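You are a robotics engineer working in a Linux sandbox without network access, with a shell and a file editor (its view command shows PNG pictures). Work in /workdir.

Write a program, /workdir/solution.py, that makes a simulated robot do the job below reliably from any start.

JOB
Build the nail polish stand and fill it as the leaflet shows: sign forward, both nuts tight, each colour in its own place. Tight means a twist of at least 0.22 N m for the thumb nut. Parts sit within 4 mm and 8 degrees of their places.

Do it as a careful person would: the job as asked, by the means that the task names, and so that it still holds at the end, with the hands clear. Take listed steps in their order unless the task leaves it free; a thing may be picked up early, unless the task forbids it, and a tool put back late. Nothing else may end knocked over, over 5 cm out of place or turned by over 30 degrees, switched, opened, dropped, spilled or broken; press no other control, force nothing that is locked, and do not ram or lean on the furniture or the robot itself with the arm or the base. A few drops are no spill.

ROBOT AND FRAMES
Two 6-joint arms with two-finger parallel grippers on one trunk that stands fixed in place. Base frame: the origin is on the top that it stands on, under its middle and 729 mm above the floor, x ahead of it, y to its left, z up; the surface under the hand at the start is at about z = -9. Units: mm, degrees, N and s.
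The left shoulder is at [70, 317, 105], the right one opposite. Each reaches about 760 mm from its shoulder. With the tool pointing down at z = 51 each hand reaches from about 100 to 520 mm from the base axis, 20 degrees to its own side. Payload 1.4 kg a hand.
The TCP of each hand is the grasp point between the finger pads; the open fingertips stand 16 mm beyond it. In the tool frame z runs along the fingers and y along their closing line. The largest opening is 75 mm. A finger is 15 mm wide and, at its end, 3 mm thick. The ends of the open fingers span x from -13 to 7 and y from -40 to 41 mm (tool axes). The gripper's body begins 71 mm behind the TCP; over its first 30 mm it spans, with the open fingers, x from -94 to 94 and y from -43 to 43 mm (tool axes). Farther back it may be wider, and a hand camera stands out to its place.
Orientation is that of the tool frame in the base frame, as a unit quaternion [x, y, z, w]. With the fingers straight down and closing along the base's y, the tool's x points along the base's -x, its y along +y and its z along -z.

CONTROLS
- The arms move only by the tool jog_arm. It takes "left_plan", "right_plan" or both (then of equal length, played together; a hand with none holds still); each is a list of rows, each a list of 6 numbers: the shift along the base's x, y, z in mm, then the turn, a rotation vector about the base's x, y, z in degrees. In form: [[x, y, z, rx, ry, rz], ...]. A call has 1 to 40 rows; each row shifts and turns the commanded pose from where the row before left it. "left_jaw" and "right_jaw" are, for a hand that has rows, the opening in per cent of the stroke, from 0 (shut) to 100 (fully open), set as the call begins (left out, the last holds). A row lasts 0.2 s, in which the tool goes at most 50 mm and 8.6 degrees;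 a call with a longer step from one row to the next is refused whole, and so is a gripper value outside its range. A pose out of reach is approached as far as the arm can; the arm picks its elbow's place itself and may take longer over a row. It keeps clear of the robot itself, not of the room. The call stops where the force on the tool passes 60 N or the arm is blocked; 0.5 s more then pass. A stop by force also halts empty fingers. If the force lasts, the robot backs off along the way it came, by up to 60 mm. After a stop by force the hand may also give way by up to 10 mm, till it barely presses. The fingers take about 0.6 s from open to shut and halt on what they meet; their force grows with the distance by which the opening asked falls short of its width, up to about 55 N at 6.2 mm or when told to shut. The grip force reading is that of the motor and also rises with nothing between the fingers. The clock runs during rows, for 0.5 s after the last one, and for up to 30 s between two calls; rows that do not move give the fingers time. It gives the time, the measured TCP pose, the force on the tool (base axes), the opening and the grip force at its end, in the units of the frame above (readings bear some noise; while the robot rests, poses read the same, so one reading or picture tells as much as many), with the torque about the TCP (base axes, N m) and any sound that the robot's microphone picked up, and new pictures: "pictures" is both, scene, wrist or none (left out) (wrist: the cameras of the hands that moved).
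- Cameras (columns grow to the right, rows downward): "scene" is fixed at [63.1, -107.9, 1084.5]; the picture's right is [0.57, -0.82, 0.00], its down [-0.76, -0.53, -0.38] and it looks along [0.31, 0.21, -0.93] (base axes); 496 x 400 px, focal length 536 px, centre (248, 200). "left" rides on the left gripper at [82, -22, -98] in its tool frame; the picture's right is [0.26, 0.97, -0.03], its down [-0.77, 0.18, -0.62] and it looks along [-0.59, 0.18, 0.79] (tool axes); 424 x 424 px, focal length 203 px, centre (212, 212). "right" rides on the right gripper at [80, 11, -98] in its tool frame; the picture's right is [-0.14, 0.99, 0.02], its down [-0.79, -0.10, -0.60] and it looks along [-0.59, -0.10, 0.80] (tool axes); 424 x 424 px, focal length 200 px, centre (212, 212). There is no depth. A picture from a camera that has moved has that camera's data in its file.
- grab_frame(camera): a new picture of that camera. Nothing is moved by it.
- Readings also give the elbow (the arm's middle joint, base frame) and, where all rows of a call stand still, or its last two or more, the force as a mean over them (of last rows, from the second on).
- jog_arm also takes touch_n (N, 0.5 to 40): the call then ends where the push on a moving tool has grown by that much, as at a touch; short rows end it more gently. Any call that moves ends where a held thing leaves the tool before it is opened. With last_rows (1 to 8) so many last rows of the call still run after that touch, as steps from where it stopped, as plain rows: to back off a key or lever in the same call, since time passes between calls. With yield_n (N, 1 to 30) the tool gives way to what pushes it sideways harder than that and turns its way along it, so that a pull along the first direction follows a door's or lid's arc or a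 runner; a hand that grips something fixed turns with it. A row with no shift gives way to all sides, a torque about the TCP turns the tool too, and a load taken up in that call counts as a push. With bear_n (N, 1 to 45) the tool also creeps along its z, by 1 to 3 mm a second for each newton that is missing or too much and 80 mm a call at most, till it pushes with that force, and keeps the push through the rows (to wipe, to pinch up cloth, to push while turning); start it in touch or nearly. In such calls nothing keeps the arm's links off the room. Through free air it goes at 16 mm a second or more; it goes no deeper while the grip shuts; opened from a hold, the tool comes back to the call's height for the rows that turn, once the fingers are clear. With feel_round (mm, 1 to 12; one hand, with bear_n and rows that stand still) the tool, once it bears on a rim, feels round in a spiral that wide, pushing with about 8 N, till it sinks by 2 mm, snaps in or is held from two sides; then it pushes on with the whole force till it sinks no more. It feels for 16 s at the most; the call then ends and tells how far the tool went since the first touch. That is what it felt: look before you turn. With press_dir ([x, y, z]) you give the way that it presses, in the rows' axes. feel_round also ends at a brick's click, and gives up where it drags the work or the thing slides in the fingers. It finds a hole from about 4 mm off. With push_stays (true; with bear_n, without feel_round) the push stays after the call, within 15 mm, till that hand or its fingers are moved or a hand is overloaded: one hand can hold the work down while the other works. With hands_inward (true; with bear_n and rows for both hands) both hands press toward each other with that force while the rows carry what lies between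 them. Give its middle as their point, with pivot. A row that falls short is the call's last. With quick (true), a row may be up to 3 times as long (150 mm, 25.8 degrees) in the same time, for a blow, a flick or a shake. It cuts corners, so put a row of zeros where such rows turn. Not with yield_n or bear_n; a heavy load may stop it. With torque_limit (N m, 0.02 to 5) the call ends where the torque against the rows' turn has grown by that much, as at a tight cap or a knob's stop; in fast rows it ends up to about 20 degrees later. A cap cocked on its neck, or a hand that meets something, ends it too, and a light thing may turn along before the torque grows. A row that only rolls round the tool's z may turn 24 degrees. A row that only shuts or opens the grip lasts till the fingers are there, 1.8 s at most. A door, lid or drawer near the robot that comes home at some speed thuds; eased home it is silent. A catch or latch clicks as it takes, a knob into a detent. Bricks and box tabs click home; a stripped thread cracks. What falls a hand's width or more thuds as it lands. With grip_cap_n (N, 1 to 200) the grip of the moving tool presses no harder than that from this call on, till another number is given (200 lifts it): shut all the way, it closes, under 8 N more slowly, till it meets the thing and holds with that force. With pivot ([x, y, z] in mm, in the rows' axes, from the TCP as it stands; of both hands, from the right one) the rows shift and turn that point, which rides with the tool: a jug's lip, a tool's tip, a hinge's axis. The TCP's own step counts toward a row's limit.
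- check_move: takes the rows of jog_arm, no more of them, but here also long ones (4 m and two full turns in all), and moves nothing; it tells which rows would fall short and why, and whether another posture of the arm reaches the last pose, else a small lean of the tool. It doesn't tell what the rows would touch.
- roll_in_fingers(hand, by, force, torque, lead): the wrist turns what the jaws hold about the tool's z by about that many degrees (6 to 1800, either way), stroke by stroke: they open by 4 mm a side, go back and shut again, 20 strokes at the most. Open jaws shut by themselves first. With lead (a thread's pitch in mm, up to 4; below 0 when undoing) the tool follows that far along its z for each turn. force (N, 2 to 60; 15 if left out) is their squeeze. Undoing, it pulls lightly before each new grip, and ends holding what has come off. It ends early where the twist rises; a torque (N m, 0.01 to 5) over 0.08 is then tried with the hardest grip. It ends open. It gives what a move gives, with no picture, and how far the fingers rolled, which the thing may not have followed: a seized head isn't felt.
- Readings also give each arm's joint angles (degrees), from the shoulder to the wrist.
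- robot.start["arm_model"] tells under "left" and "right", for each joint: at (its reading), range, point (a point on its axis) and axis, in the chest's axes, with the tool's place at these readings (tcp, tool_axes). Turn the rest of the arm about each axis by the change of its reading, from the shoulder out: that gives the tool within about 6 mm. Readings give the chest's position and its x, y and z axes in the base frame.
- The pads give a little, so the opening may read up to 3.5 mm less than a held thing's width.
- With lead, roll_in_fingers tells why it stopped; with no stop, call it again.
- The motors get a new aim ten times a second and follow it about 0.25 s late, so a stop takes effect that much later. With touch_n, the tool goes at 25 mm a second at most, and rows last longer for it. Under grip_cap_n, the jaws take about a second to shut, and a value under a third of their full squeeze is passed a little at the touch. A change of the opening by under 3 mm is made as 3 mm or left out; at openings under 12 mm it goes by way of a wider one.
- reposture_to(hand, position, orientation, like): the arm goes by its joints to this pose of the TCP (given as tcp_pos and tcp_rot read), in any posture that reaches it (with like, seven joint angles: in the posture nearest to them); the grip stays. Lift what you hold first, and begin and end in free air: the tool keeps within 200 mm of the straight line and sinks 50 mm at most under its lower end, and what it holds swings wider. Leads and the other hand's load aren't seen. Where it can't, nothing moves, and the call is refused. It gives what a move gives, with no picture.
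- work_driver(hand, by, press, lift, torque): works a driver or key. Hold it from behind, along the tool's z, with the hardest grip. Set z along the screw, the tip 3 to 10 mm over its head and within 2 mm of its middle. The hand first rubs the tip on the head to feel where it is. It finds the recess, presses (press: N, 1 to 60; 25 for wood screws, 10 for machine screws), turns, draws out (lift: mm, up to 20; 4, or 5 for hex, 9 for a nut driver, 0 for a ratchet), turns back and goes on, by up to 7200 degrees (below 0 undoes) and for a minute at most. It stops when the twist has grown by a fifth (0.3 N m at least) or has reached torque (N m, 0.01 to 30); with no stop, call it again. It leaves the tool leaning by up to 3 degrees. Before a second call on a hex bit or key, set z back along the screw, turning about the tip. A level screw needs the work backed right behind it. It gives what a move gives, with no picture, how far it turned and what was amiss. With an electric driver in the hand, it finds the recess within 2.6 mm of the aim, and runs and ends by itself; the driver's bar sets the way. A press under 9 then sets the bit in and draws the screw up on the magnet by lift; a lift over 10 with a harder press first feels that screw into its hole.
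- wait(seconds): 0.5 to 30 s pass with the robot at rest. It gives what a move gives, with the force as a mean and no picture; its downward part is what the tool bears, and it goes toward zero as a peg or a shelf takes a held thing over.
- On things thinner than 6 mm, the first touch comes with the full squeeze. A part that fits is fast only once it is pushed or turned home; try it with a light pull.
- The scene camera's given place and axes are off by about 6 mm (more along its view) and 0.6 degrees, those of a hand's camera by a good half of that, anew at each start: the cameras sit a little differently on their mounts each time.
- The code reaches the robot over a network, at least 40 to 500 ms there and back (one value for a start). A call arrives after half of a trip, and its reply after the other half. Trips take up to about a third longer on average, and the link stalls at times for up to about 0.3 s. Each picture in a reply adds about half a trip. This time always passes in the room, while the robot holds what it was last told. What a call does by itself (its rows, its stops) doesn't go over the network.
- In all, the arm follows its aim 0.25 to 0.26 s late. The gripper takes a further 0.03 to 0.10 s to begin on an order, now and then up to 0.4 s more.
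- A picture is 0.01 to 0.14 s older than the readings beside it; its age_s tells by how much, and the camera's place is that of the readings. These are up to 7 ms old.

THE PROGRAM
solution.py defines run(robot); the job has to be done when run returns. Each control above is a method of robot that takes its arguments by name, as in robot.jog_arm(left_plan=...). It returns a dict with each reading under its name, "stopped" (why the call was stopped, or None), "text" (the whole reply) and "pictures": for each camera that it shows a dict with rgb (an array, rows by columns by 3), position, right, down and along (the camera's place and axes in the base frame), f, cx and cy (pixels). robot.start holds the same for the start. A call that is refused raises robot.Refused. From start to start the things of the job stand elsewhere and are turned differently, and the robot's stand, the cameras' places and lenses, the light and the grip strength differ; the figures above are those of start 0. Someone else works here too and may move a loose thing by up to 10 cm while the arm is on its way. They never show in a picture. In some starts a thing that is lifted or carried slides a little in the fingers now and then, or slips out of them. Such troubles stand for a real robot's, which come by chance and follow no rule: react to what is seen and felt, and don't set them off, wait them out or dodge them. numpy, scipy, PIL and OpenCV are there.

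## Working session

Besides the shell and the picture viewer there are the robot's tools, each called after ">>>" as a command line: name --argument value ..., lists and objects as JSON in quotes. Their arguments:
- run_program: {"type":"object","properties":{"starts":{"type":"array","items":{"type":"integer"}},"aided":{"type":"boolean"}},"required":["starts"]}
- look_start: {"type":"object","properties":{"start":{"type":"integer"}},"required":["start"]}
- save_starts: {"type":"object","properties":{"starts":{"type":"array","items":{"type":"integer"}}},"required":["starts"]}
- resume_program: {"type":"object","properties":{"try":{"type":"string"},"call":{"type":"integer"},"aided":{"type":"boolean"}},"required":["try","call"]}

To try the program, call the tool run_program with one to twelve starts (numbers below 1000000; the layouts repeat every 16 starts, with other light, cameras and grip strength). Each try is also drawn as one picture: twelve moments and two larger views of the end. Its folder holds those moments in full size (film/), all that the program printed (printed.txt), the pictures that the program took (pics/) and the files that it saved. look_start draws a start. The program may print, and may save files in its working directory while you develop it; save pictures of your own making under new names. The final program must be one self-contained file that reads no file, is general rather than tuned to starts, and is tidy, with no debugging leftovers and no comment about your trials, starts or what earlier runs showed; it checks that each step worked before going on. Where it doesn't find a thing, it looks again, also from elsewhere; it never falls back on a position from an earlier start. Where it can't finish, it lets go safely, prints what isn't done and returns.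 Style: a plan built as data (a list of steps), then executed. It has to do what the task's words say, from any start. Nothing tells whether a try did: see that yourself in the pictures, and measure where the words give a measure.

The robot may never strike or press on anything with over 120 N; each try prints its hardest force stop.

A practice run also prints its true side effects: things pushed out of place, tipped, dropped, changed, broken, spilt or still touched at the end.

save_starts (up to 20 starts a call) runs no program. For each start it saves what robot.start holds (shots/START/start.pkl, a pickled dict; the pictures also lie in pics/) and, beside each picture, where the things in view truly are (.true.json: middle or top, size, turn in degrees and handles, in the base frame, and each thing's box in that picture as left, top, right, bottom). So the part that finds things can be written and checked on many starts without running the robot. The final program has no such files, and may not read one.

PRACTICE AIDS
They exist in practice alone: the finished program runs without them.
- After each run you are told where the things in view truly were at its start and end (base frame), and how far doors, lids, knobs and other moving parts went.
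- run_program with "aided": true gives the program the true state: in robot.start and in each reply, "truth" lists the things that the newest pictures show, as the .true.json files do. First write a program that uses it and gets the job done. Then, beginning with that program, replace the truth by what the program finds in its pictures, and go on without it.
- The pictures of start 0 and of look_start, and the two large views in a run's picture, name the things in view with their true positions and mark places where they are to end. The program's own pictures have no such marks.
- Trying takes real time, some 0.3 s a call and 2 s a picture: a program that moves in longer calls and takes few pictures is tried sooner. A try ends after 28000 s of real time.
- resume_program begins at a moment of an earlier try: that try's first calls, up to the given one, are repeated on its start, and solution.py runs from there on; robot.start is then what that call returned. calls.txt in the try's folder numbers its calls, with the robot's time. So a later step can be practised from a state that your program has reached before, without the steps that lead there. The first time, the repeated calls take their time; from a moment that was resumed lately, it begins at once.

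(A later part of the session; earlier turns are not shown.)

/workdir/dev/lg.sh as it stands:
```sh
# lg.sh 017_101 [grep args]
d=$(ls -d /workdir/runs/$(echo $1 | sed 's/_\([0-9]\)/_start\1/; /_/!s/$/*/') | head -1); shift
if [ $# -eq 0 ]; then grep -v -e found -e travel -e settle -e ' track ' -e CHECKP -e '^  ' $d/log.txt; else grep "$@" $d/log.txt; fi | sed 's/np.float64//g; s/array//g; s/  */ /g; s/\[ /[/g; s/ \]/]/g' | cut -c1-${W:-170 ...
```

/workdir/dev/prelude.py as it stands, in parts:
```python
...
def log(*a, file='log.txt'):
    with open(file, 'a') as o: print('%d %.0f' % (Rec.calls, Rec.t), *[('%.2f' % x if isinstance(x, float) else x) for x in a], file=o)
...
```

```bash
cd /workdir; for s in 96 99 114 119; do echo == $s; grep STEP runs/027_start$s/log.txt | awk '{printf "%s:%s ", $1, substr($4,1,3) substr($6,1,4) substr($7,1,3) substr($9,1,1)}'; echo; done; sh dev/lg.sh 027_99 | awk '$1>=395 && $1<520' | cut -c1-150
```

```text
== 96
0:finpart 13:fitleftsid 46:fitrighsid 64:reacolofrol 68:fitfronshe 88:fitmiddshe 106:fitbackshe 126:fitsign 142:chethesigf 144:putthelef 162:tigleftnut 361:puttherig 381:tigrighnut 496:fil1ofb 512:fil2ofb 531:fil3ofb 539:fil3ofb 548:fil4ofb 563:fil1ofm 579:fil2ofm 594:fil3ofm 613:fil4ofm 630:fil4ofm 646:fil4ofm 662:fil4ofm 684:fil4ofm 702:fil4ofm 725:fil4ofm 727:takhandcle 
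== 99
0:finpart 13:fitleftsid 29:fitrighsid 47:reacolofrol 51:fitfronshe 68:fitmiddshe 84:fitbackshe 101:fitsign 120:chethesigf 122:putthelef 137:putthelef 155:tigleftnut 599:puttherig 618:tigrighnut 820:fil1ofb 836:fil2ofb 849:fil2ofb 868:fil3ofb 885:fil4ofb 906:fil1ofm 918:fil1ofm 922:fil1ofm 931:fil2ofm 950:fil3ofm 968:fil4ofm 987:fil1off 1000:fil1off 1003:fil1off 1014:fil2off 1027:fil2off 1035:fil2off 1035:fil2off 1035:fil2off 1044:fil3off 1063:fil4off 1075:fil4off 1093:chefillsta 1097:takhandcle 
== 114
0:finpart 13:fitleftsid 48:fitrighsid 65:reacolofrol 69:fitfronshe 88:fitmiddshe 104:fitbackshe 121:fitsign 147:fitsign 163:chethesigf 165:putthelef 182:tigleftnut 325:puttherig 341:tigrighnut 459:fil1ofb 467:fil1ofb 481:fil1ofb 491:fil2ofb 506:fil3ofb 524:fil4ofb 539:fil1ofm 555:fil2ofm 573:fil3ofm 590:fil4ofm 606:fil1off 622:fil2off 630:fil2off 639:fil3off 656:fil4off 673:chefillsta 677:takhandcle 
== 119
0:finpart 13:fitleftsid 55:fitrighsid 73:reacolofrol 77:fitfronshe 95:fitmiddshe 114:fitbackshe 132:fitsign 145:fitsign 176:chethesigf 178:putthelef 195:tigleftnut 561:puttherig 579:tigrighnut 697:fil1ofb 715:fil2ofb 734:fil2ofb 751:fil2ofb 751:fil2ofb 751:fil2ofb 751:fil2ofb 751:fil2ofb 751:takhandcle 
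395 935 twist 67.55 -0.05 -0.14 23.70 [0.24 0.45 -0.33 0.04 -0.72 -0.93]
396 937 twist 71.05 -0.03 -0.15 23.70 [0.29 0.5 -0.44 0.15 -0.79 -0.94]
397 939 twist 74.55 -0.04 -0.15 23.70 [0.24 0.58 -0.56 0.23 -0.76 -1.08]
398 941 twist 78.05 -0.04 -0.21 23.70 [0.37 0.53 -0.47 0.26 -0.89 -1.03]
399 943 twist 81.55 0.00 -0.28 23.70 [0.36 0.66 -0.59 0.38 -0.96 -1.22]
400 945 twist 85.05 -0.05 -0.24 23.70 [0.19 0.72 -0.64 0.44 -0.85 -1.12]
401 947 twist 88.55 -0.01 -0.19 23.70 [0.44 0.62 -0.5 0.31 -1.12 -1.34]
402 949 twist 92.05 -0.02 -0.17 23.70 [0.02 0.64 -0.59 0.27 -0.83 -1.02]
405 960 idle 0.10 23.90
408 966 >> stopped in row 3 (left hand): the torque grew by the amount asked; the commanded pose is now the measured one
409 967 twist 6.20 -0.06 0.17 23.90 [0.37 -1.2 1.1 -1.01 -1.17 -1.07]
410 969 twist 9.70 -0.04 0.11 23.90 [0.49 -1.03 1.03 -0.82 -1.37 -0.94]
411 971 twist 13.20 0.01 0.07 23.90 [0.57 -1.18 1.03 -0.86 -1.51 -1.16]
412 973 twist 16.70 -0.02 0.15 23.90 [0.38 -0.97 0.91 -0.71 -1.32 -1.13]
413 975 twist 20.20 -0.01 0.22 23.90 [0.32 -0.83 0.69 -0.38 -1.11 -0.77]
414 977 twist 23.70 -0.02 0.21 23.90 [0.24 -0.63 0.56 -0.24 -1.01 -1.03]
415 979 twist 27.20 -0.02 0.23 23.90 [0.32 -0.59 0.5 -0.21 -1.03 -1.09]
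416 981 twist 30.70 -0.04 -0.00 23.90 [0.09 -0.51 0.29 0.04 -0.66 -0.77]
417 983 twist 34.20 -0.02 -0.05 23.90 [0.19 -0.33 0.13 -0.06 -0.89 -1.09]
418 985 twist 37.70 -0.03 -0.06 23.90 [0.6 0.19 -0.01 0.21 -1.28 -1.23]
419 987 twist 41.20 -0.01 -0.11 23.90 [0.38 0.46 -0.39 0.57 -1.17 -1.33]
420 989 twist 44.70 -0.03 -0.15 23.90 [0.47 0.21 -0.19 0.43 -1.08 -0.98]
421 991 twist 48.20 -0.01 -0.12 23.90 [0.36 0.44 -0.4 0.51 -1.15 -1.31]
422 993 twist 51.70 -0.02 0.03 23.90 [0.47 0.51 -0.44 0.64 -1.18 -1.52]
423 995 twist 55.20 -0.03 0.04 23.80 [0.53 0.49 -0.43 0.65 -1.21 -1.42]
424 997 twist 58.70 -0.02 0.01 23.80 [0.31 0.69 -0.56 0.68 -0.95 -1.27]
425 999 twist 62.20 -0.04 0.01 23.80 [0.18 0.89 -0.72 0.81 -0.76 -1.19]
426 1001 twist 65.70 -0.03 0.05 23.80 [0.17 0.74 -0.66 0.75 -0.65 -1.11]
427 1003 twist 69.20 -0.05 0.06 23.80 [0.11 0.76 -0.71 0.81 -0.47 -1.12]
428 1005 twist 72.70 -0.04 0.03 23.80 [0.19 0.7 -0.64 0.81 -0.56 -1.2]
429 1007 twist 76.20 0.00 -0.01 23.80 [0.24 0.75 -0.72 0.85 -0.59 -1.19]
430 1009 twist 79.70 -0.03 0.00 23.80 [0.22 0.83 -0.76 0.87 -0.64 -1.32]
431 1011 twist 83.20 -0.03 -0.01 23.80 [0.4 0.88 -0.63 0.65 -0.86 -1.33]
432 1013 twist 86.70 -0.07 0.07 23.80 [0.28 0.93 -0.77 0.81 -0.71 -1.5]
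433 1015 twist 90.20 -0.06 0.16 23.80 [0.37 0.85 -0.64 0.72 -1.11 -1.57]
434 1019 nut [-1.54 -0.65 2.37]
436 1023 >> stopped in row 4 (left hand): the torque grew by the amount asked; the commanded pose is now the measured one
437 1024 twist 18.60 -0.06 0.00 23.90 [0.25 -1.14 0.85 -0.54 -1.02 -0.88]
438 1026 twist 22.10 -0.03 0.02 23.90 [0.29 -0.9 0.71 -0.38 -1.04 -0.91]
439 1028 twist 25.60 -0.06 0.08 23.90 [0.25 -1.01 0.65 -0.22 -1. -0.82]
440 1030 twist 29.10 -0.02 0.01 23.90 [0.1 -1.25 0.72 -0.25 -0.86 -0.93]
441 1032 twist 32.60 -0.02 -0.02 23.90 [0.07 -0.73 0.57 -0.32 -0.71 -0.73]
442 1034 twist 36.10 -0.03 -0.08 23.90 [0.29 -0.49 -0.08 0.11 -0.89 -0.66]
443 1036 twist 39.60 -0.02 -0.12 23.90 [0.38 0.03 -0.36 0.51 -1.11 -0.94]
444 1038 twist 43.10 -0.05 -0.08 23.90 [0.49 0.19 -0.36 0.44 -1.34 -1.14]
445 1040 twist 46.60 -0.02 0.03 23.90 [0.43 0.29 -0.48 0.6 -1.17 -1.15]
446 1042 twist 50.10 -0.01 -0.06 23.90 [0.02 0.31 -0.48 0.59 -0.81 -0.83]
447 1044 twist 53.60 -0.04 0.09 23.80 [0.2 0.26 -0.42 0.55 -0.66 -0.64]
448 1046 twist 57.10 -0.03 0.15 23.80 [0.05 0.61 -0.8 0.79 -0.63 -0.99]
449 1048 twist 60.60 -0.03 0.06 23.80 [0.14 0.31 -0.48 0.62 -0.54 -0.57]
450 1050 twist 64.10 -0.02 0.05 23.80 [0.27 0.68 -0.84 0.88 -0.78 -1.18]
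451 1052 twist 67.60 0.01 0.04 23.80 [0.16 0.69 -0.84 0.85 -0.68 -1.16]
452 1054 twist 71.10 -0.04 -0.04 23.80 [0.36 0.54 -0.66 0.67 -0.78 -0.83]
453 1056 twist 74.60 -0.01 -0.10 23.80 [0.11 0.71 -0.89 0.86 -0.62 -1.07]
454 1058 twist 78.10 -0.05 -0.11 23.80 [0.12 0.59 -0.7 0.67 -0.5 -0.81]
455 1060 twist 81.60 -0.07 -0.16 23.80 [0.34 0.52 -0.66 0.69 -0.89 -1.19]
456 1062 twist 85.10 -0.01 -0.10 23.80 [0.24 0.74 -0.79 0.71 -0.88 -1.27]
457 1064 twist 88.60 -0.03 -0.03 23.80 [-0.01 0.6 -0.72 0.58 -0.65 -0.93]
458 1066 twist 92.10 -0.05 -0.11 23.80 [0.15 0.72 -0.78 0.66 -0.82 -1.18]
461 1074 >> stopped in row 5 (left hand): the torque grew by the amount asked; the commanded pose is now the measured one
462 1075 twist 24.63 -0.01 0.13 24.10 [0.2 -0.93 0.53 -0.64 -0.85 -0.67]
463 1077 twist 28.13 -0.04 0.20 24.10 [0.39 -0.38 0.09 -0.02 -1.05 -0.65]
464 1079 twist 31.63 -0.03 0.22 24.10 [0.45 -1.1 0.08 0.28 -1.19 -0.74]
465 1081 twist 35.13 -0.05 0.17 24.10 [0.47 -0.98 -0.25 0.28 -1.21 -0.6]
466 1083 twist 38.63 -0.05 0.01 24.10 [0.44 -0.2 -0.73 0.68 -1.29 -0.73]
467 1085 twist 42.13 -0.05 -0.04 24.10 [0.35 -0.32 -0.86 0.99 -1.08 -0.6]
468 1087 twist 45.63 -0.03 -0.07 24.10 [0.38 0.3 -0.94 1.02 -1.09 -0.78]
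469 1089 twist 49.13 -0.07 -0.09 24.10 [0.29 0.12 -0.86 0.94 -0.96 -0.76]
470 1091 twist 52.63 0.00 -0.03 23.90 [0.39 0.02 -0.68 0.75 -1. -0.98]
471 1093 twist 56.13 0.03 0.02 23.90 [0.09 0.08 -0.67 0.65 -0.63 -0.76]
472 1095 twist 59.63 -0.06 0.06 23.90 [0.09 0.23 -0.78 0.67 -0.63 -0.9]
473 1097 twist 63.13 -0.05 0.04 23.90 [-0.02 0.1 -0.72 0.69 -0.48 -0.89]
474 1099 twist 66.63 0.00 -0.01 23.90 [0.08 -0.04 -0.64 0.65 -0.41 -0.81]
475 1101 twist 70.13 -0.05 -0.05 23.90 [0.13 0.2 -0.8 0.85 -0.51 -1.07]
476 1103 twist 73.63 0.00 -0.07 23.90 [0.15 0.4 -0.98 1.01 -0.5 -1.29]
477 1105 twist 77.13 -0.01 -0.07 23.90 [0.03 0.07 -0.83 0.88 -0.32 -1.05]
478 1107 twist 80.63 -0.06 -0.09 23.90 [0.2 0.37 -0.9 0.84 -0.45 -0.91]
479 1109 twist 84.13 -0.02 -0.11 23.90 [0.12 0.13 -0.86 0.85 -0.38 -0.92]
480 1111 twist 87.63 -0.03 -0.09 23.90 [0.2 -0.05 -0.54 0.44 -0.5 -0.53]
481 1113 twist 91.13 -0.02 0.09 23.90 [0.18 0.11 -0.64 0.54 -0.56 -0.71]
484 1122 idle 0.04 23.90
485 1126 nut [-2.44 -0.09 1.82]
487 1129 >> stopped in row 3 (left hand): the torque grew by the amount asked; the commanded pose is now the measured one
488 1131 twist 4.09 -0.04 0.02 23.90 [0.19 -1.01 0.93 -0.8 -1.04 -1.11]
489 1133 twist 7.59 -0.01 -0.06 23.90 [0.32 -0.97 0.97 -0.9 -1.2 -1.58]
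490 1135 twist 11.09 0.00 -0.03 23.90 [0.69 -0.87 0.71 -0.64 -1.49 -1.5]
491 1137 twist 14.59 -0.06 -0.05 23.90 [0.12 -1. 0.79 -0.63 -0.86 -1.15]
492 1139 twist 18.09 -0.02 -0.11 23.90 [0.54 -1.08 0.94 -0.75 -1.23 -1.23]
493 1141 twist 21.59 -0.04 -0.08 23.90 [0.53 -0.82 0.81 -0.73 -1.35 -1.21]
494 1143 twist 25.09 -0.04 -0.07 23.90 [0.49 -0.86 0.74 -0.54 -1.29 -1.2]
495 1145 twist 28.59 -0.04 -0.07 23.90 [0.32 -0.59 0.51 -0.33 -1.15 -1.26]
496 1147 twist 32.09 -0.01 -0.06 23.90 [0.22 -0.7 0.54 -0.29 -0.92 -1.09]
497 1149 twist 35.59 -0.04 -0.12 23.90 [0.41 -0.75 0.62 -0.25 -1.07 -1.04]
498 1150 twist 39.09 0.02 -0.16 23.90 [0.68 -0.26 0.64 -0.27 -1.59 -1.66]
499 1152 twist 42.59 -0.10 -0.14 23.90 [0.31 0.61 0.26 0.26 -0.81 -0.8]
500 1154 twist 46.09 -0.03 -0.01 23.90 [0.53 0.51 -0.36 0.42 -1.36 -1.15]
501 1156 twist 49.59 -0.06 0.03 23.90 [0.52 0.62 -0.52 0.63 -1.38 -1.23]
502 1158 twist 53.09 -0.01 0.08 23.90 [0.5 0.6 -0.53 0.61 -1.26 -0.99]
503 1160 twist 56.59 -0.05 0.13 23.90 [0.35 0.69 -0.57 0.62 -1.06 -1.01]
504 1162 twist 60.09 -0.07 0.11 23.90 [0.2 0.65 -0.55 0.58 -0.88 -1.02]
505 1164 twist 63.59 -0.05 0.07 23.90 [0.31 0.4 -0.29 0.45 -0.96 -1.12]
506 1166 twist 67.09 0.00 0.10 23.90 [0.29 0.86 -0.65 0.55 -1.03 -1.24]
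507 1168 twist 70.59 -0.01 0.08 23.90 [0.37 0.6 -0.44 0.53 -1.06 -1.37]
508 1170 twist 74.09 0.00 0.07 23.90 [0.59 0.59 -0.39 0.53 -1.4 -1.52]
509 1172 twist 77.59 -0.05 0.01 23.90 [0.33 0.7 -0.46 0.38 -1.14 -1.13]
510 1174 twist 81.09 -0.06 -0.09 23.90 [0.42 0.84 -0.59 0.55 -1.16 -1.12]
511 1176 twist 84.59 -0.01 -0.04 23.90 [0.35 1.06 -0.84 0.97 -1.36 -1.75]
512 1178 twist 88.09 -0.05 0.05 23.90 [0.29 0.88 -0.65 0.66 -1.18 -1.25]
513 1180 twist 91.59 -0.02 0.05 23.90 [0.51 1.18 -0.87 1.06 -1.57 -2.12]
516 1187 >> stopped in row 4 (left hand): the torque grew by the amount asked; the commanded pose is now the measured one
517 1189 twist 8.36 -0.05 0.07 24.10 [0.4 -1.25 0.73 -0.77 -1.21 -1.15]
518 1191 twist 11.86 -0.05 0.09 24.10 [0.38 -1.05 0.6 -0.82 -1. -1.28]
519 1193 twist 15.36 -0.07 0.14 24.10 [0.58 -0.76 0.44 -0.61 -1.1 -1.21]
```

```bash
cd /workdir; cat > dev/tw.py <<'E'
import sys,re
for r in sys.argv[1:]:
    out='';ts=[]
    def flush():
        global out,ts
        if ts: out+=('T[%d:%s y%.1f]'%(float(ts[0][3]),' '.join('%d'%round(100*float(t[4])) for t in ts),float(ts[-1][5])) if max(float(t[4]) for t in ts)>.1 else 't%d'%len(ts))+' '
        ts=[]
    for l in open('/workdir/runs/%s/log.txt'%r.replace('_','_start')):
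        w=l.split()
        if len(w)<3: continue
        if w[2]=='twist': ts.append(w)
        elif w[2]=='stroke': flush();out+='\n%s %s %s: '%(r,w[0],' '.join(w[3:]))
        elif w[2]=='idle': flush();out+='%d '%round(100*float(w[3]))
        elif w[2]=='nut': flush();out+='(z%.1f) '%float(w[-1].strip(']') or w[-2])
        elif w[2]=='>>' and 'stopped' in l and out and 'blocked' not in l: flush();out+='S%s%s '%(re.findall(r'row (\d+)',l)[0],'' if 'torque' in l else '?')
    flush();print(out)
E
python dev/tw.py 027_96 027_99 027_114 027_119
```

```text
027_96 162 5.88 left [ 0.42 0. -0.91] -300.00: (z5.4) 7 S4 t25 8 (z5.0) 1 S4 t24 4 (z4.0) 9 10 6 (z3.4) 10 7 4 (z2.9) 5 4 3 (z2.2) 8 S4 t25 5 (z1.6) 4 8 6 (z0.9) 5 S3 t26 4 (z0.4) S15 t1 62 57 (z-0.0) 58 S3 T[3:48 38 y-0.2] (z-0.5) (z-0.3) 
027_96 381 6.72 left [ 0.42 0. -0.91] -337.50: (z4.9) 8 S15 t2 7 (z4.6) 9 3 8 (z3.9) 7 S8 t16 5 (z3.3) 6 7 6 (z2.8) 3 5 3 (z2.3) 8 4 10 (z1.6) 6 5 8 (z0.9) 8 3 12 (z0.3) 9 -6 9 (z-0.0) S3 T[5:-17 -11 10 30 63 y0.1] (z-0.1) (z0.1) 

027_99 155 10.64 left [ 0.57 0. -0.82] -337.50: (z4.9) 8 S4 t24 S3 t26 (z4.8) S3 t25 S8 t17 S7 t18 (z4.0) 7 8 S4 t23 (z3.6) S3 t26 S7 t19 10 (z3.1) S3 t26 10 S3 t25 (z2.4) S4 t22 S5 t20 4 (z1.8) S3 t26 S4 t25 4 (z1.6) 7 7 7 (z0.8) S3 t26 S4 T[11:2 2 9 13 20 34 28 31 35 37 42 y-0.3] (z0.4) (z0.0) 
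027_99 618 6.90 right [ 0.57 0. -0.82] -270.00: (z5.3) 7 S4 t25 5 (z4.3) 5 5 6 (z3.7) 8 S11 t10 10 (z3.0) 6 S9 t14 9 (z2.4) 4 S15 t3 S10 t13 (z1.7) 6 9 3 (z1.0) 7 S10 t13 7 (z0.5) 4 S10 t12 S8 t17 (z-0.1) 10 S9 T[44:10 14 18 17 34 24 34 34 y-1.2] (z-0.2) (z-0.5) 

027_114 182 8.39 left [ 0.42 0. -0.91] -322.50: (z5.3) 6 10 7 (z4.8) 4 0 6 (z4.2) 8 5 3 (z3.5) 6 8 10 (z2.8) 7 7 5 (z2.0) 10 8 5 (z1.8) 9 5 7 (z1.1) S4 t24 -1 4 (z0.5) S4 t25 S3 T[10:7 12 14 17 27 29 29 36 41 y0.1] (z0.2) (z0.2) 
027_114 341 5.83 left [ 0.42 0. -0.91] -352.50: (z5.0) 10 7 6 (z4.3) 9 8 11 (z3.7) 5 6 7 (z3.1) 2 5 6 (z2.5) S15 t1 11 11 (z2.0) 9 7 8 (z1.4) S3 t26 7 2 (z0.8) 6 3 9 (z0.3) 11 30 S5 T[19:24 44 55 y-0.0] (z-0.1) (z-0.1) 

027_119 195 6.97 left [ 0.34 0. -0.94] -322.50: (z5.0) S4 t25 S3 t26 S8 t17 (z3.7) 8 10 3 (z3.0) 9 S7 t16 8 (z2.8) 5 7 S8 t17 (z2.7) 5 S3 t25 S7 t17 (z1.7) 4 S4 t25 S4 t24 (z1.3) 4 7 6 (z0.5) S3 t26 S3 t26 1 (z-0.1) S3 T[5:-4 -1 1 -1 1 2 -1 -1 -4 -4 -1 -4 -6 -3 -6 -3 -4 -4 5 -4 1 4 -3 11 4 5 y-0.0] S6 T[27:26 32 35 39 y-0.4] S9 T[36:27 66 y0.1] (z0.4) (z-0.2) 
027_119 579 6.93 left [ 0.42 0. -0.91] 0.00: (z4.9) 7 6 6 (z4.0) 9 2 5 (z3.7) 9 7 4 (z2.8) 8 3 S3 t26 (z2.7) 4 8 7 (z1.8) 7 8 4 (z1.2) 3 8 4 (z0.6) 10 7 6 (z0.1) 12 S10 T[53:19 25 28 31 38 41 y0.0] (z-0.4) (z-0.5) 
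```

```bash
cd /workdir; sh dev/lg.sh 027_96 . | awk '$1>=340 && $1<362' | cut -c1-150; awk '/^#(34[3-9]|35[0-9]) /{p=1} /^#360 /{p=0} p' runs/027_start96/replies.txt | grep -e '^#' -e left_torque -e left_width -e 'left_joint' -e left_finger -e sound | tr '\n' ' ' | sed 's/#/\n#/g; s/left_//g; s/jog_arm//g' | cut -c1-220
```

```text
340 908 idle 0.04 22.10
341 912 track nut [-0.1 0.03 0.27 0.2 0.13 0.] 0.83 59.22
341 912 nut [0.48 -0.55 0.36]
343 919 >> stopped in row 15 (left hand): the torque grew by the amount asked; the commanded pose is now the measured one
344 921 track nut [-0.24 0.53 -0.35 -0.07 -0.04 -0.] 0.88 40.32
344 921 twist 92.60 -0.04 -0.11 22.10 [-0.18 0.19 -0.51 0.13 0.05 -0.73]
347 930 idle 0.62 23.30
350 938 idle 0.57 23.10
351 942 track nut [0.22 0.08 0.37 -0.34 0.07 0.] 0.84 59.21
351 942 nut [0.52 -0.38 -0.02]
353 948 idle 0.58 22.60
356 954 >> stopped in row 3 (left hand): the torque grew by the amount asked; the commanded pose is now the measured one
357 956 track nut [0.09 0.72 0.22 -0.47 -0.06 0.] 0.89 38.36
357 956 twist 3.48 0.48 -0.17 23.30 [-0.28 -0.86 0.78 -0.78 -0.63 -2.71]
358 958 track nut [-0.08 0.38 -0.07 -0.34 0.05 -0.] 0.85 39.17
358 958 twist 6.98 0.38 -0.21 23.50 [-0.13 -1.08 0.97 -0.94 -0.6 -2.93]
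359 961 track nut [0.26 -1.23 -0.38 0.12 -0.09 0.] 0.86 64.99
359 961 nut [1.21 -0.4 -0.48]
361 964 track nut [-0.23 0.05 0.16 0.34 0.21 -0.01] 0.86 65.79
361 964 nut [1. -0.39 -0.29]
361 964 CHECKPOINT cpu 102
361 964 STEP put on the right nut
361 964 hops [('left', (3.4), ([-3.76, 0. , 20.34]), ([0.34, 0. , -0.94]), ([67., -100., 157.]))]

#343  {'torque_limit': 0.12, 'plan': 15} torque: [-0.12, 0.16, -0.03] width: 22.1 finger_force: 55.3 joint angles: [-17.4, -16.1, 0.0, 103.1, 74.3, 75.5, -45.0] 
#344  {'plan': 4, 'right_plan': 4, 'pictures': 'wrist'} torque: [-0.02, 0.04, 0.02] width: 22.1 finger_force: 55.1 joint angles: [-18.4, -15.2, 0.0, 102.3, 75.7, 73.8, -49.6] 
#345  {'jaw': 46.666666666666664, 'plan': 16} torque: [-0.03, -0.06, -0.03] width: 35.1 finger_force: 0.0 joint angles: [-5.0, -15.0, 0.0, 102.4, 75.9, 113.8, 50.2] 
#346  {'grip_cap_n': 200, 'jaw': 0.0, 'plan': 1} torque: [-0.03, -0.1, -0.04] width: 22.2 finger_force: 55.2 joint angles: [-5.1, -14.6, 0.0, 101.9, 76.3, 113.8, 50.3] 
#347  {'torque_limit': 0.12, 'plan': 15} torque: [0.01, 0.05, 0.62] width: 23.3 finger_force: 55.2 joint angles: [-18.2, -15.7, 0.0, 102.8, 74.4, 75.4, -43.2] 
#348  {'jaw': 46.666666666666664, 'plan': 15} torque: [0.01, -0.01, -0.05] width: 35.3 finger_force: 0.1 joint angles: [-5.2, -14.3, 0.0, 101.4, 77.0, 113.4, 50.6] 
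#349  {'grip_cap_n': 200, 'jaw': 0.0, 'plan': 1} torque: [-0.14, -0.09, -0.05] width: 23.5 finger_force: 55.6 joint angles: [-5.0, -14.3, 0.0, 101.4, 77.0, 113.6, 51.1] 
#350  {'torque_limit': 0.12, 'plan': 15} torque: [-0.03, 0.04, 0.57] width: 23.1 finger_force: 54.6 joint angles: [-18.2, -15.6, 0.0, 102.6, 74.6, 75.6, -42.8] 
#351  {'jaw': 46.666666666666664, 'plan': 16, 'right_plan': 16, 'pictures': 'wrist'} torque: [-0.06, -0.04, -0.01] width: 35.1 finger_force: 0.1 joint angles: [-5.1, -14.3, 0.0, 101.9, 76.7, 113.5, 51.2] 
#352  {'grip_cap_n': 200, 'jaw': 0.0, 'plan': 1} torque: [-0.07, -0.11, 0.01] width: 23.4 finger_force: 55.1 joint angles: [-5.0, -14.3, 0.0, 101.9, 76.7, 113.5, 51.1] 
#353  {'torque_limit': 0.12, 'plan': 15} torque: [-0.05, 0.06, 0.58] width: 22.6 finger_force: 55.3 joint angles: [-17.8, -15.8, 0.0, 103.1, 73.2, 75.7, -42.8] 
#354  {'jaw': 46.666666666666664, 'plan': 15} torque: [-0.04, 0.01, -0.02] width: 34.6 finger_force: 0.0 joint angles: [-4.8, -14.3, 0.0, 101.5, 77.1, 113.5, 51.1] 
#355  {'grip_cap_n': 200, 'jaw': 0.0, 'plan': 1} torque: [0.04, 0.0, 0.02] width: 23.3 finger_force: 54.5 joint angles: [-4.8, -14.3, 0.0, 101.5, 77.1, 113.7, 51.4] 
#356  {'torque_limit': 0.12, 'plan': 15} torque: [0.05, -0.01, 0.01] width: 23.3 finger_force: 54.9 joint angles: [-5.3, -15.1, 0.0, 102.2, 76.2, 113.5, 50.9] 
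#357  {'plan': 4, 'right_plan': 4, 'pictures': 'wrist'} torque: [0.01, 0.0, 0.54] width: 23.3 finger_force: 55.2 joint angles: [-5.7, -15.2, 0.0, 102.3, 76.0, 112.9, 49.7] 
#358  {'plan': 4, 'right_plan': 4, 'pictures': 'wrist'} torque: [0.01, -0.01, 0.44] width: 23.5 finger_force: 55.2 joint angles: [-6.3, -15.7, 0.0, 102.7, 74.9, 111.6, 45.6] 
#359  {'jaw': 46.666666666666664, 'plan': 11, 'right_plan': 11, 'pictures': 'wrist'} torque: [-0.02, 0.02, 0.04] width: 35.5 finger_force: 0.1 joint angles: [-11.4, -20.4, 0.0, 106.6, 67.7, 95.0, 1.5] 
```

```bash
cd /workdir; grep -ih -e sound -e heard -e crack -e thud -e click runs/027*/replies.txt | sort | uniq -c; sh dev/lg.sh 027_96 -v -e travel -e settle -e CHECKP | awk '$1>=496 && $1<548 || $1>=613 && $1<662' | cut -c1-150
```

```text
496 1344 track nut [-0.38 0.06 0.04 -0.08 0.68 -0.] 0.88 72.37
496 1344 nut [-0.85 -0.98 0.06]
496 1344 STEP fill pocket 1 of the back row
496 1344 hops [('left', (2.1), ([-1.93, 0. , 59.3]), ([0.64, 0. , -0.77]), ([35. , 67.5, 80.]))]
497 1350 track bottle [-0.04 0.14 -0.66 0.68 -0.05 -0.01] 0.84 84.58
499 1354 track bottle [-0.3 -0.2 0.06 -0.01 0.29 0.01] 0.86 84.45
501 1357 gripped 14.00 30.90 [-0.25 -0.16 -2.38 0.02 0.09 0.05]
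503 1360 track bottle [-1.47 -0.31 -3.19 0.54 2.59 -0.5] 0.84* 45.51
506 1369 track bottle [0.29 0.06 -0.26 -0.24 0.5 0.23] 0.78* 72.80
507 1372 track bottle [-0.13 -0.01 -0.04 0.11 -0.23 -0.1] 0.76* 73.11
508 1374 track bottle [0.11 0. -0.21 -0.15 0.27 0.14] 0.81* 50.91
508 1374 peck [-1.15 -0.72 -3.55] [0.08 0.28 0.18] [0. 0. 0. 0. 0. 0.] 4.00
509 1377 track bottle [0.18 0.06 -0.12 -0.04 0.39 0.04] 0.81* 50.87
509 1377 home [1.31 1.31] [-0.47 -1.2 1.31 0.16 -0.31 -0.33]
512 1382 track bottle [-0.97 -0.84 0.15 -0.33 0.84 0.] 0.81 104.93
512 1382 released [-1.17 -0.93 0.17 -0.43 1.04 0.]
512 1382 STEP fill pocket 2 of the back row
512 1382 hops [('left', (3.2), ([-2.3 , 0. , 58.93]), ([0.77, 0. , -0.64]), ([35. , 22.5, 80.]))]
513 1388 track bottle [-0.27 -0.48 0.6 -0.43 -0.35 -0.] 0.80 85.48
517 1396 track bottle [0.29 0.1 -0.15 0.39 -0.15 0.02] 0.85 77.22
520 1401 gripped 13.80 25.90 [0.63 -0.44 -0.82 0.07 -0.24 0.1]
522 1404 track bottle [-0.89 0.18 0.26 -0.47 -3.1 0.54] 0.78* 51.61
525 1417 track bottle [0.6 -0.63 -1.43 0.4 1.04 -0.38] 0.75* 91.48
526 1419 track bottle [-0.33 0.03 1.05 0.21 -1.05 -0.24] 0.74* 135.54
527 1423 track bottle [1.67 -0.09 1.03 0.1 0.05 -0.11] 0.72* 128.11
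527 1423 peck [0.21 2.13 -2.83] [0.01 -0.62 0.4] [0. 0. 0. 0. 0. 0.] 4.00
528 1427 track bottle [0.04 -0.08 -2.84 0.16 4.93 -0.19] 0.73* 130.85
528 1427 home [-0.28 -0.28] [-2.81 -0.4 -0.28 -1.01 4.95 0.18]
531 1433 track bottle [-0.87 0.16 -0.11 -0.36 0.41 0.01] 0.75* 131.27
531 1433 released [-0.95 0.09 -0.05 -0.42 0.53 0.01]
531 1433 STEP fill pocket 3 of the back row
531 1433 hops [('left', (2.2), ([-1.93, 0. , 59.3]), ([0.64, 0. , -0.77]), ([35. , -22.5, 80.]))]
532 1439 track bottle [1.13 0.38 -0.69 -0.42 -0.62 0.02] 0.87 85.46
534 1443 track bottle [-0.55 -0.49 0.31 0.01 0.44 -0.02] 0.77 84.30
536 1446 gripped 13.80 27.40 [0.05 0.52 0.02 0.08 0.17 -0.29]
538 1449 track bottle [-0.84 0.39 3.88 0. -0.62 0.] 0.77* 53.99
539 1455 FAILED the left arm has no free way
539 1455 STEP fill pocket 3 of the back row
539 1455 hops [('left', (1.8), ([-4.39, -0.29, 61.87]), ([0.63, -0. , -0.77]), ([35. , -22.5, 80.]))]
542 1487 track bottle [1.58 -0.94 -5.47 0.57 3.46 -0.47] 0.74* 143.05
543 1491 track bottle [0.18 -0.01 -0.51 -0.16 -0.53 0.14] 0.77* 92.01
544 1494 track bottle [-0.7 0.08 0.12 -0.14 -1.58 0.12] 0.79* 68.70
544 1494 peck [-1.41 0.62 -4.97] [0.68 -1.27 -0.11] [0. 0. 0. 0. 0. 0.] 4.00
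545 1496 track bottle [-0.08 0.02 -0.08 -0.05 -0.22 0.04] 0.85* 69.45
545 1496 home [1.33 1.33] [0.19 -0.16 1.33 0.4 -0.4 -0.13]
613 1671 track bottle [0.77 -0.09 0.2 0.57 -0.62 0.] 0.77 120.72
613 1671 released [0.8 -0.03 0.25 0.66 -0.66 0.]
613 1671 STEP fill pocket 4 of the middle row
613 1671 hops [('left', (4.0), ([1.03, 0. , 59.82]), ([-0.34, 0. , -0.94]), ([-9. , -67.5, 55.]))]
614 1678 track bottle [0.35 -0.06 -0.01 0.23 -0.3 -0.01] 0.81 42.15
616 1681 >> left hand out of reach, approached as far as the arm can: row 4 (row 4: the arm would meet the robot's body; short by 3.0 mm and 0.0 degre
616 1681 track bottle [-0.06 0.25 -0.06 0.12 0.01 -0.] 0.82 46.17
623 1692 gripped 13.10 25.70 [-0.96 -1.85 14.93 -1.24 0.1 -0.04]
625 1695 track bottle [-9.66 -0.39 16.42 0.69 -0.39 0.26] 0.74* 54.60
625 1695 SLIP [-9.17 0.39 16.41 0.78 -0.48 0.29]
630 1704 >> left hand out of reach, approached as far as the arm can: row 4 (row 4: joint 4 at its end (1 is at the shoulder); short by 4.0 mm and 0.0
630 1704 track bottle [-0.74 -1.77 -0.12 -0.38 -0.64 -0.01] 0.89 40.97
630 1704 released [-0.71 -1.8 -0.16 -0.5 -0.68 -0.02]
630 1704 FAILED the bottle slipped in the fingers
630 1704 STEP fill pocket 4 of the middle row
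630 1704 hops [('left', (4.0), ([1.03, 0. , 59.82]), ([-0.34, 0. , -0.94]), ([-9. , -67.5, 55.]))]
631 1706 track bottle [0.07 -0.22 -0.26 0.03 0.11 -0.] 0.84 41.73
632 1707 >> left hand out of reach, approached as far as the arm can: row 3 (row 3: the arm would meet the robot's body; short by 6.0 mm and 0.0 degre
632 1707 track bottle [-0.14 0.11 -0.52 0.23 0.78 -0.] 0.76 42.81
639 1719 gripped 13.10 26.90 [-0.86 -5.28 16.63 -2.25 -0.16 -0.16]
640 1721 >> left hand out of reach, approached as far as the arm can: row 6 (row 6: joint 4 at its end (1 is at the shoulder); short by 5.0 mm and 0.0
641 1722 track bottle [-13.33 -0.64 11.8 0.04 -2.29 0.02] 0.53* 54.98
641 1722 SLIP [-11.23 -0.54 12.84 0.19 -2.06 0.07]
646 1730 >> left hand out of reach, approached as far as the arm can: row 5 (row 5: joint 4 at its end (1 is at the shoulder); short by 7.0 mm and 0.0
646 1730 track bottle [0.71 -2.86 -0.14 -0.36 -0.82 0.] 0.83 37.19
646 1730 released [0.79 -2.89 -0.18 -0.42 -0.9 0.]
646 1730 FAILED the bottle slipped in the fingers
646 1730 STEP fill pocket 4 of the middle row
646 1730 hops [('left', (4.0), ([1.03, 0. , 59.82]), ([-0.34, 0. , -0.94]), ([-9. , -67.5, 55.]))]
647 1732 track bottle [-0.07 -0.17 -0.16 -0.09 -0.08 -0.] 0.81 41.61
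648 1733 >> left hand out of reach, approached as far as the arm can: row 3 (row 3: the arm would meet the robot's body; short by 4.0 mm and 0.0 degre
648 1733 track bottle [0.02 -0.04 -0.39 -0.11 -0. -0.] 0.76* 41.77
655 1745 gripped 13.00 25.90 [-1. -4.35 17.17 -2.29 0.18 -0.01]
656 1747 >> left hand out of reach, approached as far as the arm can: row 6 (row 6: joint 4 at its end (1 is at the shoulder); short by 6.0 mm and 0.0
657 1748 track bottle [-16.75 -0.9 20.9 -0.43 -5.34 -0.18] 0.68* 51.72
657 1748 SLIP [-11.41 -1.56 23.12 -0.47 -5.56 -0.19]
```

```bash
cd /workdir; W=135; export W; sh dev/lg.sh 027_99 -B2 -e SLIP | grep -v '^--' | grep -v -e settle -e travel; echo; sh dev/lg.sh 027_114 -v -e travel -e settle -e CHECKP | awk '$1>=135 && $1<149 || $1>=470 && $1<482' | grep -v 'track bottle'; echo; sh dev/lg.sh 027_119 -v -e travel -e settle -e CHECKP | awk '$1>=139 && $1<146 || $1>=718 && $1<752' | head -50
```

```text
129 378 gripped 22.60 55.00 [0.28 0.06 -0.23 -0.18 -0.16 0.32]
132 382 track nut [4.01 0.15 8.69 -0.54 -0.09 0.25] 0.88* 41.34
132 382 SLIP [3.84 -0.03 9.04 -0.64 -0.22 0.3]
842 1980 gripped 14.20 31.80 [0.12 0.09 -0.49 0.06 -0.14 0.26]
844 1983 track bottle [2.3 -0.59 -4.02 0.24 11.06 -0.31] 0.59* 38.02
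844 1983 SLIP [-6.35 0.08 6.2 0.45 12. -0.58]
917 2192 track bottle [-0.39 -0.12 0.13 0.18 -0.3 -0.14] 0.75* 126.62
918 2196 track bottle [4.76 0.26 -2.6 -0.63 13.08 0.59] 0.68* 126.08
918 2196 SLIP [-6.16 -0.36 5.09 -0.43 13.28 0.39]
921 2203 track bottle [-3.7 0.2 1.78 0. -7.32 -0.] 0.71* 119.68
922 2207 track bottle [-0.06 -0.06 -0.56 0.17 -0.86 -0.14] 0.70* 128.18
922 2207 SLIP [3.21 0.37 -3.68 0.17 -8.37 -0.16]
1000 2430 track bottle [1.6 0.56 -2.8 0.13 3.59 -0.12] 0.70* 115.33
1000 2430 SLIP [-5.32 1.31 1.88 0.51 7.38 -0.44]
1002 2435 track bottle [-2.25 -0.79 0.46 -0.45 -5.48 0.38] 0.66* 104.05
1003 2438 track bottle [1.87 -0.06 -2.8 0.21 1.59 -0.15] 0.68* 102.02
1003 2438 SLIP [3.94 -1.42 -5.58 -0.45 -4.6 0.4]
1020 2485 gripped 14.30 31.20 [0.14 -0.95 -1.12 -0.14 0.06 -0.16]
1022 2488 track bottle [-2.2 0.4 4.29 0.37 2.95 -0.02] 0.62* 77.75
1022 2488 SLIP [-5.42 0.9 4.53 0.43 2.97 -0.02]
1068 2652 gripped 14.30 31.20 [0.25 0.85 -1.09 0.11 -0.26 0.04]
1070 2654 track bottle [-11.76 0.83 1.97 -0.6 -11.48 0.16] 0.65* 84.61
1070 2654 SLIP [-0.28 0.04 -0.67 -0.79 -10.98 0.22]

135 391 track sign [-0.13 -0.39 0.18 0.18 0.26 0.22] 0.91 158.22
135 391 released [0.05 -0.17 0.24 0.14 0.26 0.24]
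136 394 track sign [0.47 0.4 -0.53 0.15 0.06 0.17] 0.86 104.95
139 400 track sign [-1.33 -0.76 0.55 -0.05 -0.08 0.03] 0.83 122.75
140 401 gripped 4.20 53.60 [0.15 -0.17 -0.36 -0.14 0.53 -0.18]
142 404 LOST sign [0. 0. 0. 0. 0. 0.] 0.60* 63.26
147 412 track sign [2.04 0.16 -0.29 -0.1 -0.12 -0.12] 0.88 104.54
147 412 released [2.07 0.3 -0.36 -0.05 -0.11 -0.1]
147 412 FAILED the sign is not seen in the hand
147 412 STEP fit the sign
147 412 hops [('right', (4.3), ([0., -25., 29.]), ([0. , 0.77, -0.64]), ([67., -0., 146.]))]
148 414 track sign [0.15 -0.08 -0.22 0.05 0.12 -0.01] 0.88 102.66
472 1308 peck [0.06 -0.26 -0.56] [-0.42 -1.98 0.08] [0. 0. 0. 0. 0. 0.] 4.00
473 1311 peck [-0.5 0.12 -1.14] [0.14 3.03 0.15] [-0.03 0.17 0. 0.08 0.37 0.] 4.00
474 1315 peck [1.05 -0.58 -0.49] [-0.39 -2.9 -0.01] [0.16 0.11 0. 0.06 0.02 0.] 4.00
475 1318 peck [-0.33 -0.21 -1.09] [0.18 2.97 0.08] [-0.15 0.29 0. 0.1 0.28 0.] 4.00
476 1322 peck [-0.06 0.51 -0.41] [0.27 1.81 0.24] [-0.05 0.35 0. 0.08 0.02 0.] 4.00
477 1326 peck [1.72 0.22 0.02] [-0.27 -5.27 -0.04] [-0.04 0.2 0. 0.06 -0.15 0.] 4.00
478 1330 peck [0.87 0.17 -0.27] [0.39 -3.28 -0.08] [-0.55 0.15 0. 0.08 0.33 0.] 4.00
479 1334 peck [0.39 1.05 -0.15] [-0.03 2.73 0.01] [-0.82 0.1 0. 0.05 0.62 0.] 4.00
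480 1337 peck [-1.06 -0.4 -0.56] [-0.04 -0.84 0.04] [-0.94 -0.21 0. 0.05 0.38 0.] 4.00
481 1341 peck [1.11 0.65 -0.23] [0.43 0.54 0.1] [-0.62 -0.1 0. 0.05 0.45 0.] 4.00
481 1341 FAILED the bottle does not go in
481 1341 STEP fill pocket 1 of the back row

140 441 track sign [-0.55 -1.05 7.15 -0.78 -0.12 -0.34] 0.66* 89.17
140 441 SLIP [-0.54 -1.56 6.8 -0.67 -0.57 -0.3]
145 450 track sign [-1.41 0.89 0.28 -0.12 0.42 0.55] 0.86 152.01
145 450 released [-1.45 0.88 0.34 -0.15 0.47 0.55]
145 450 FAILED the sign slipped in the fingers
145 450 STEP fit the sign
145 450 hops [('right', (3.0), ([0., 0., 29.]), ([0., 0., -1.]), ([110.1 , -305.87, -16.24])), ('right', (3.9), ([0., 0., 29.]), ([0. ,
718 1993 track bottle [1.01 -0.27 -0.11 -0.1 -1.43 -0.05] 0.81 44.81
720 1997 gripped 14.10 27.20 [0.72 -0.9 -1.52 -0.31 0.19 -0.1]
722 2000 track bottle [0.47 0.55 -3.03 0.38 4.47 -0.37] 0.82* 29.48
726 2023 track bottle [-0.04 -0.02 -0.41 -0.59 -0.41 0.58] 0.84* 49.77
727 2026 track bottle [-1.61 0.1 1.09 -0. -2.62 0.] 0.76* 56.71
728 2029 track bottle [-0.42 -0.09 -0.08 0.08 -1.4 -0.06] 0.78* 40.96
728 2029 peck [0.38 -0.13 -1.42] [-0.59 -0.99 -0.02] [0. 0. 0. 0. 0. 0.] 4.00
729 2032 track bottle [3.99 -0.07 -2.99 -0.25 7.15 0.25] 0.72* 78.29
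729 2032 peck [-4.66 0.42 -1.01] [0.85 6.98 -0.01] [-0.23 0.1 0. 0.11 0.19 0.] 4.00
730 2036 track bottle [2. 0.11 5.4 0.32 -2.55 -0.32] 0.70* 70.62
730 2036 peck [5.58 0.24 -6.37] [-1.2 -3.89 0.31] [1.54 -0.22 0. 0.01 -0.62 0.] 4.00
731 2040 track bottle [1.23 0.2 1.57 -0.19 -1.38 0.18] 0.69* 81.72
731 2040 home [-1.13 -1.13] [1.94 -1.38 -1.11 -0.25 -1.61 -0.03]
734 2047 LOST bottle [0. 0. 0. 0. 0. 0.] 0.50* 78.81
734 2047 FAILED a bottle is not where it was
734 2047 STEP fill pocket 2 of the back row
734 2047 search bottle [36.57 23.3]
740 2079 search bottle [0 80]
743 2097 search bottle [0 -80]
747 2123 search bottle [160 80]
751 2147 found bottle [214.44 37.46 -5.91] [67.44 71.81 -66.07] 0.59
751 2147 FAILED no grip brings the bottle to its place
751 2147 STEP fill pocket 2 of the back row
751 2147 FAILED no grip brings the bottle to its place
751 2147 STEP fill pocket 2 of the back row
751 2147 FAILED no grip brings the bottle to its place
751 2147 STEP fill pocket 2 of the back row
751 2147 FAILED no grip brings the bottle to its place
751 2147 STEP fill pocket 2 of the back row
751 2147 FAILED no grip brings the bottle to its place
751 2147 STEP fill pocket 2 of the back row
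751 2147 FAILED no grip brings the bottle to its place
751 2147 STEP take the hands clear
```

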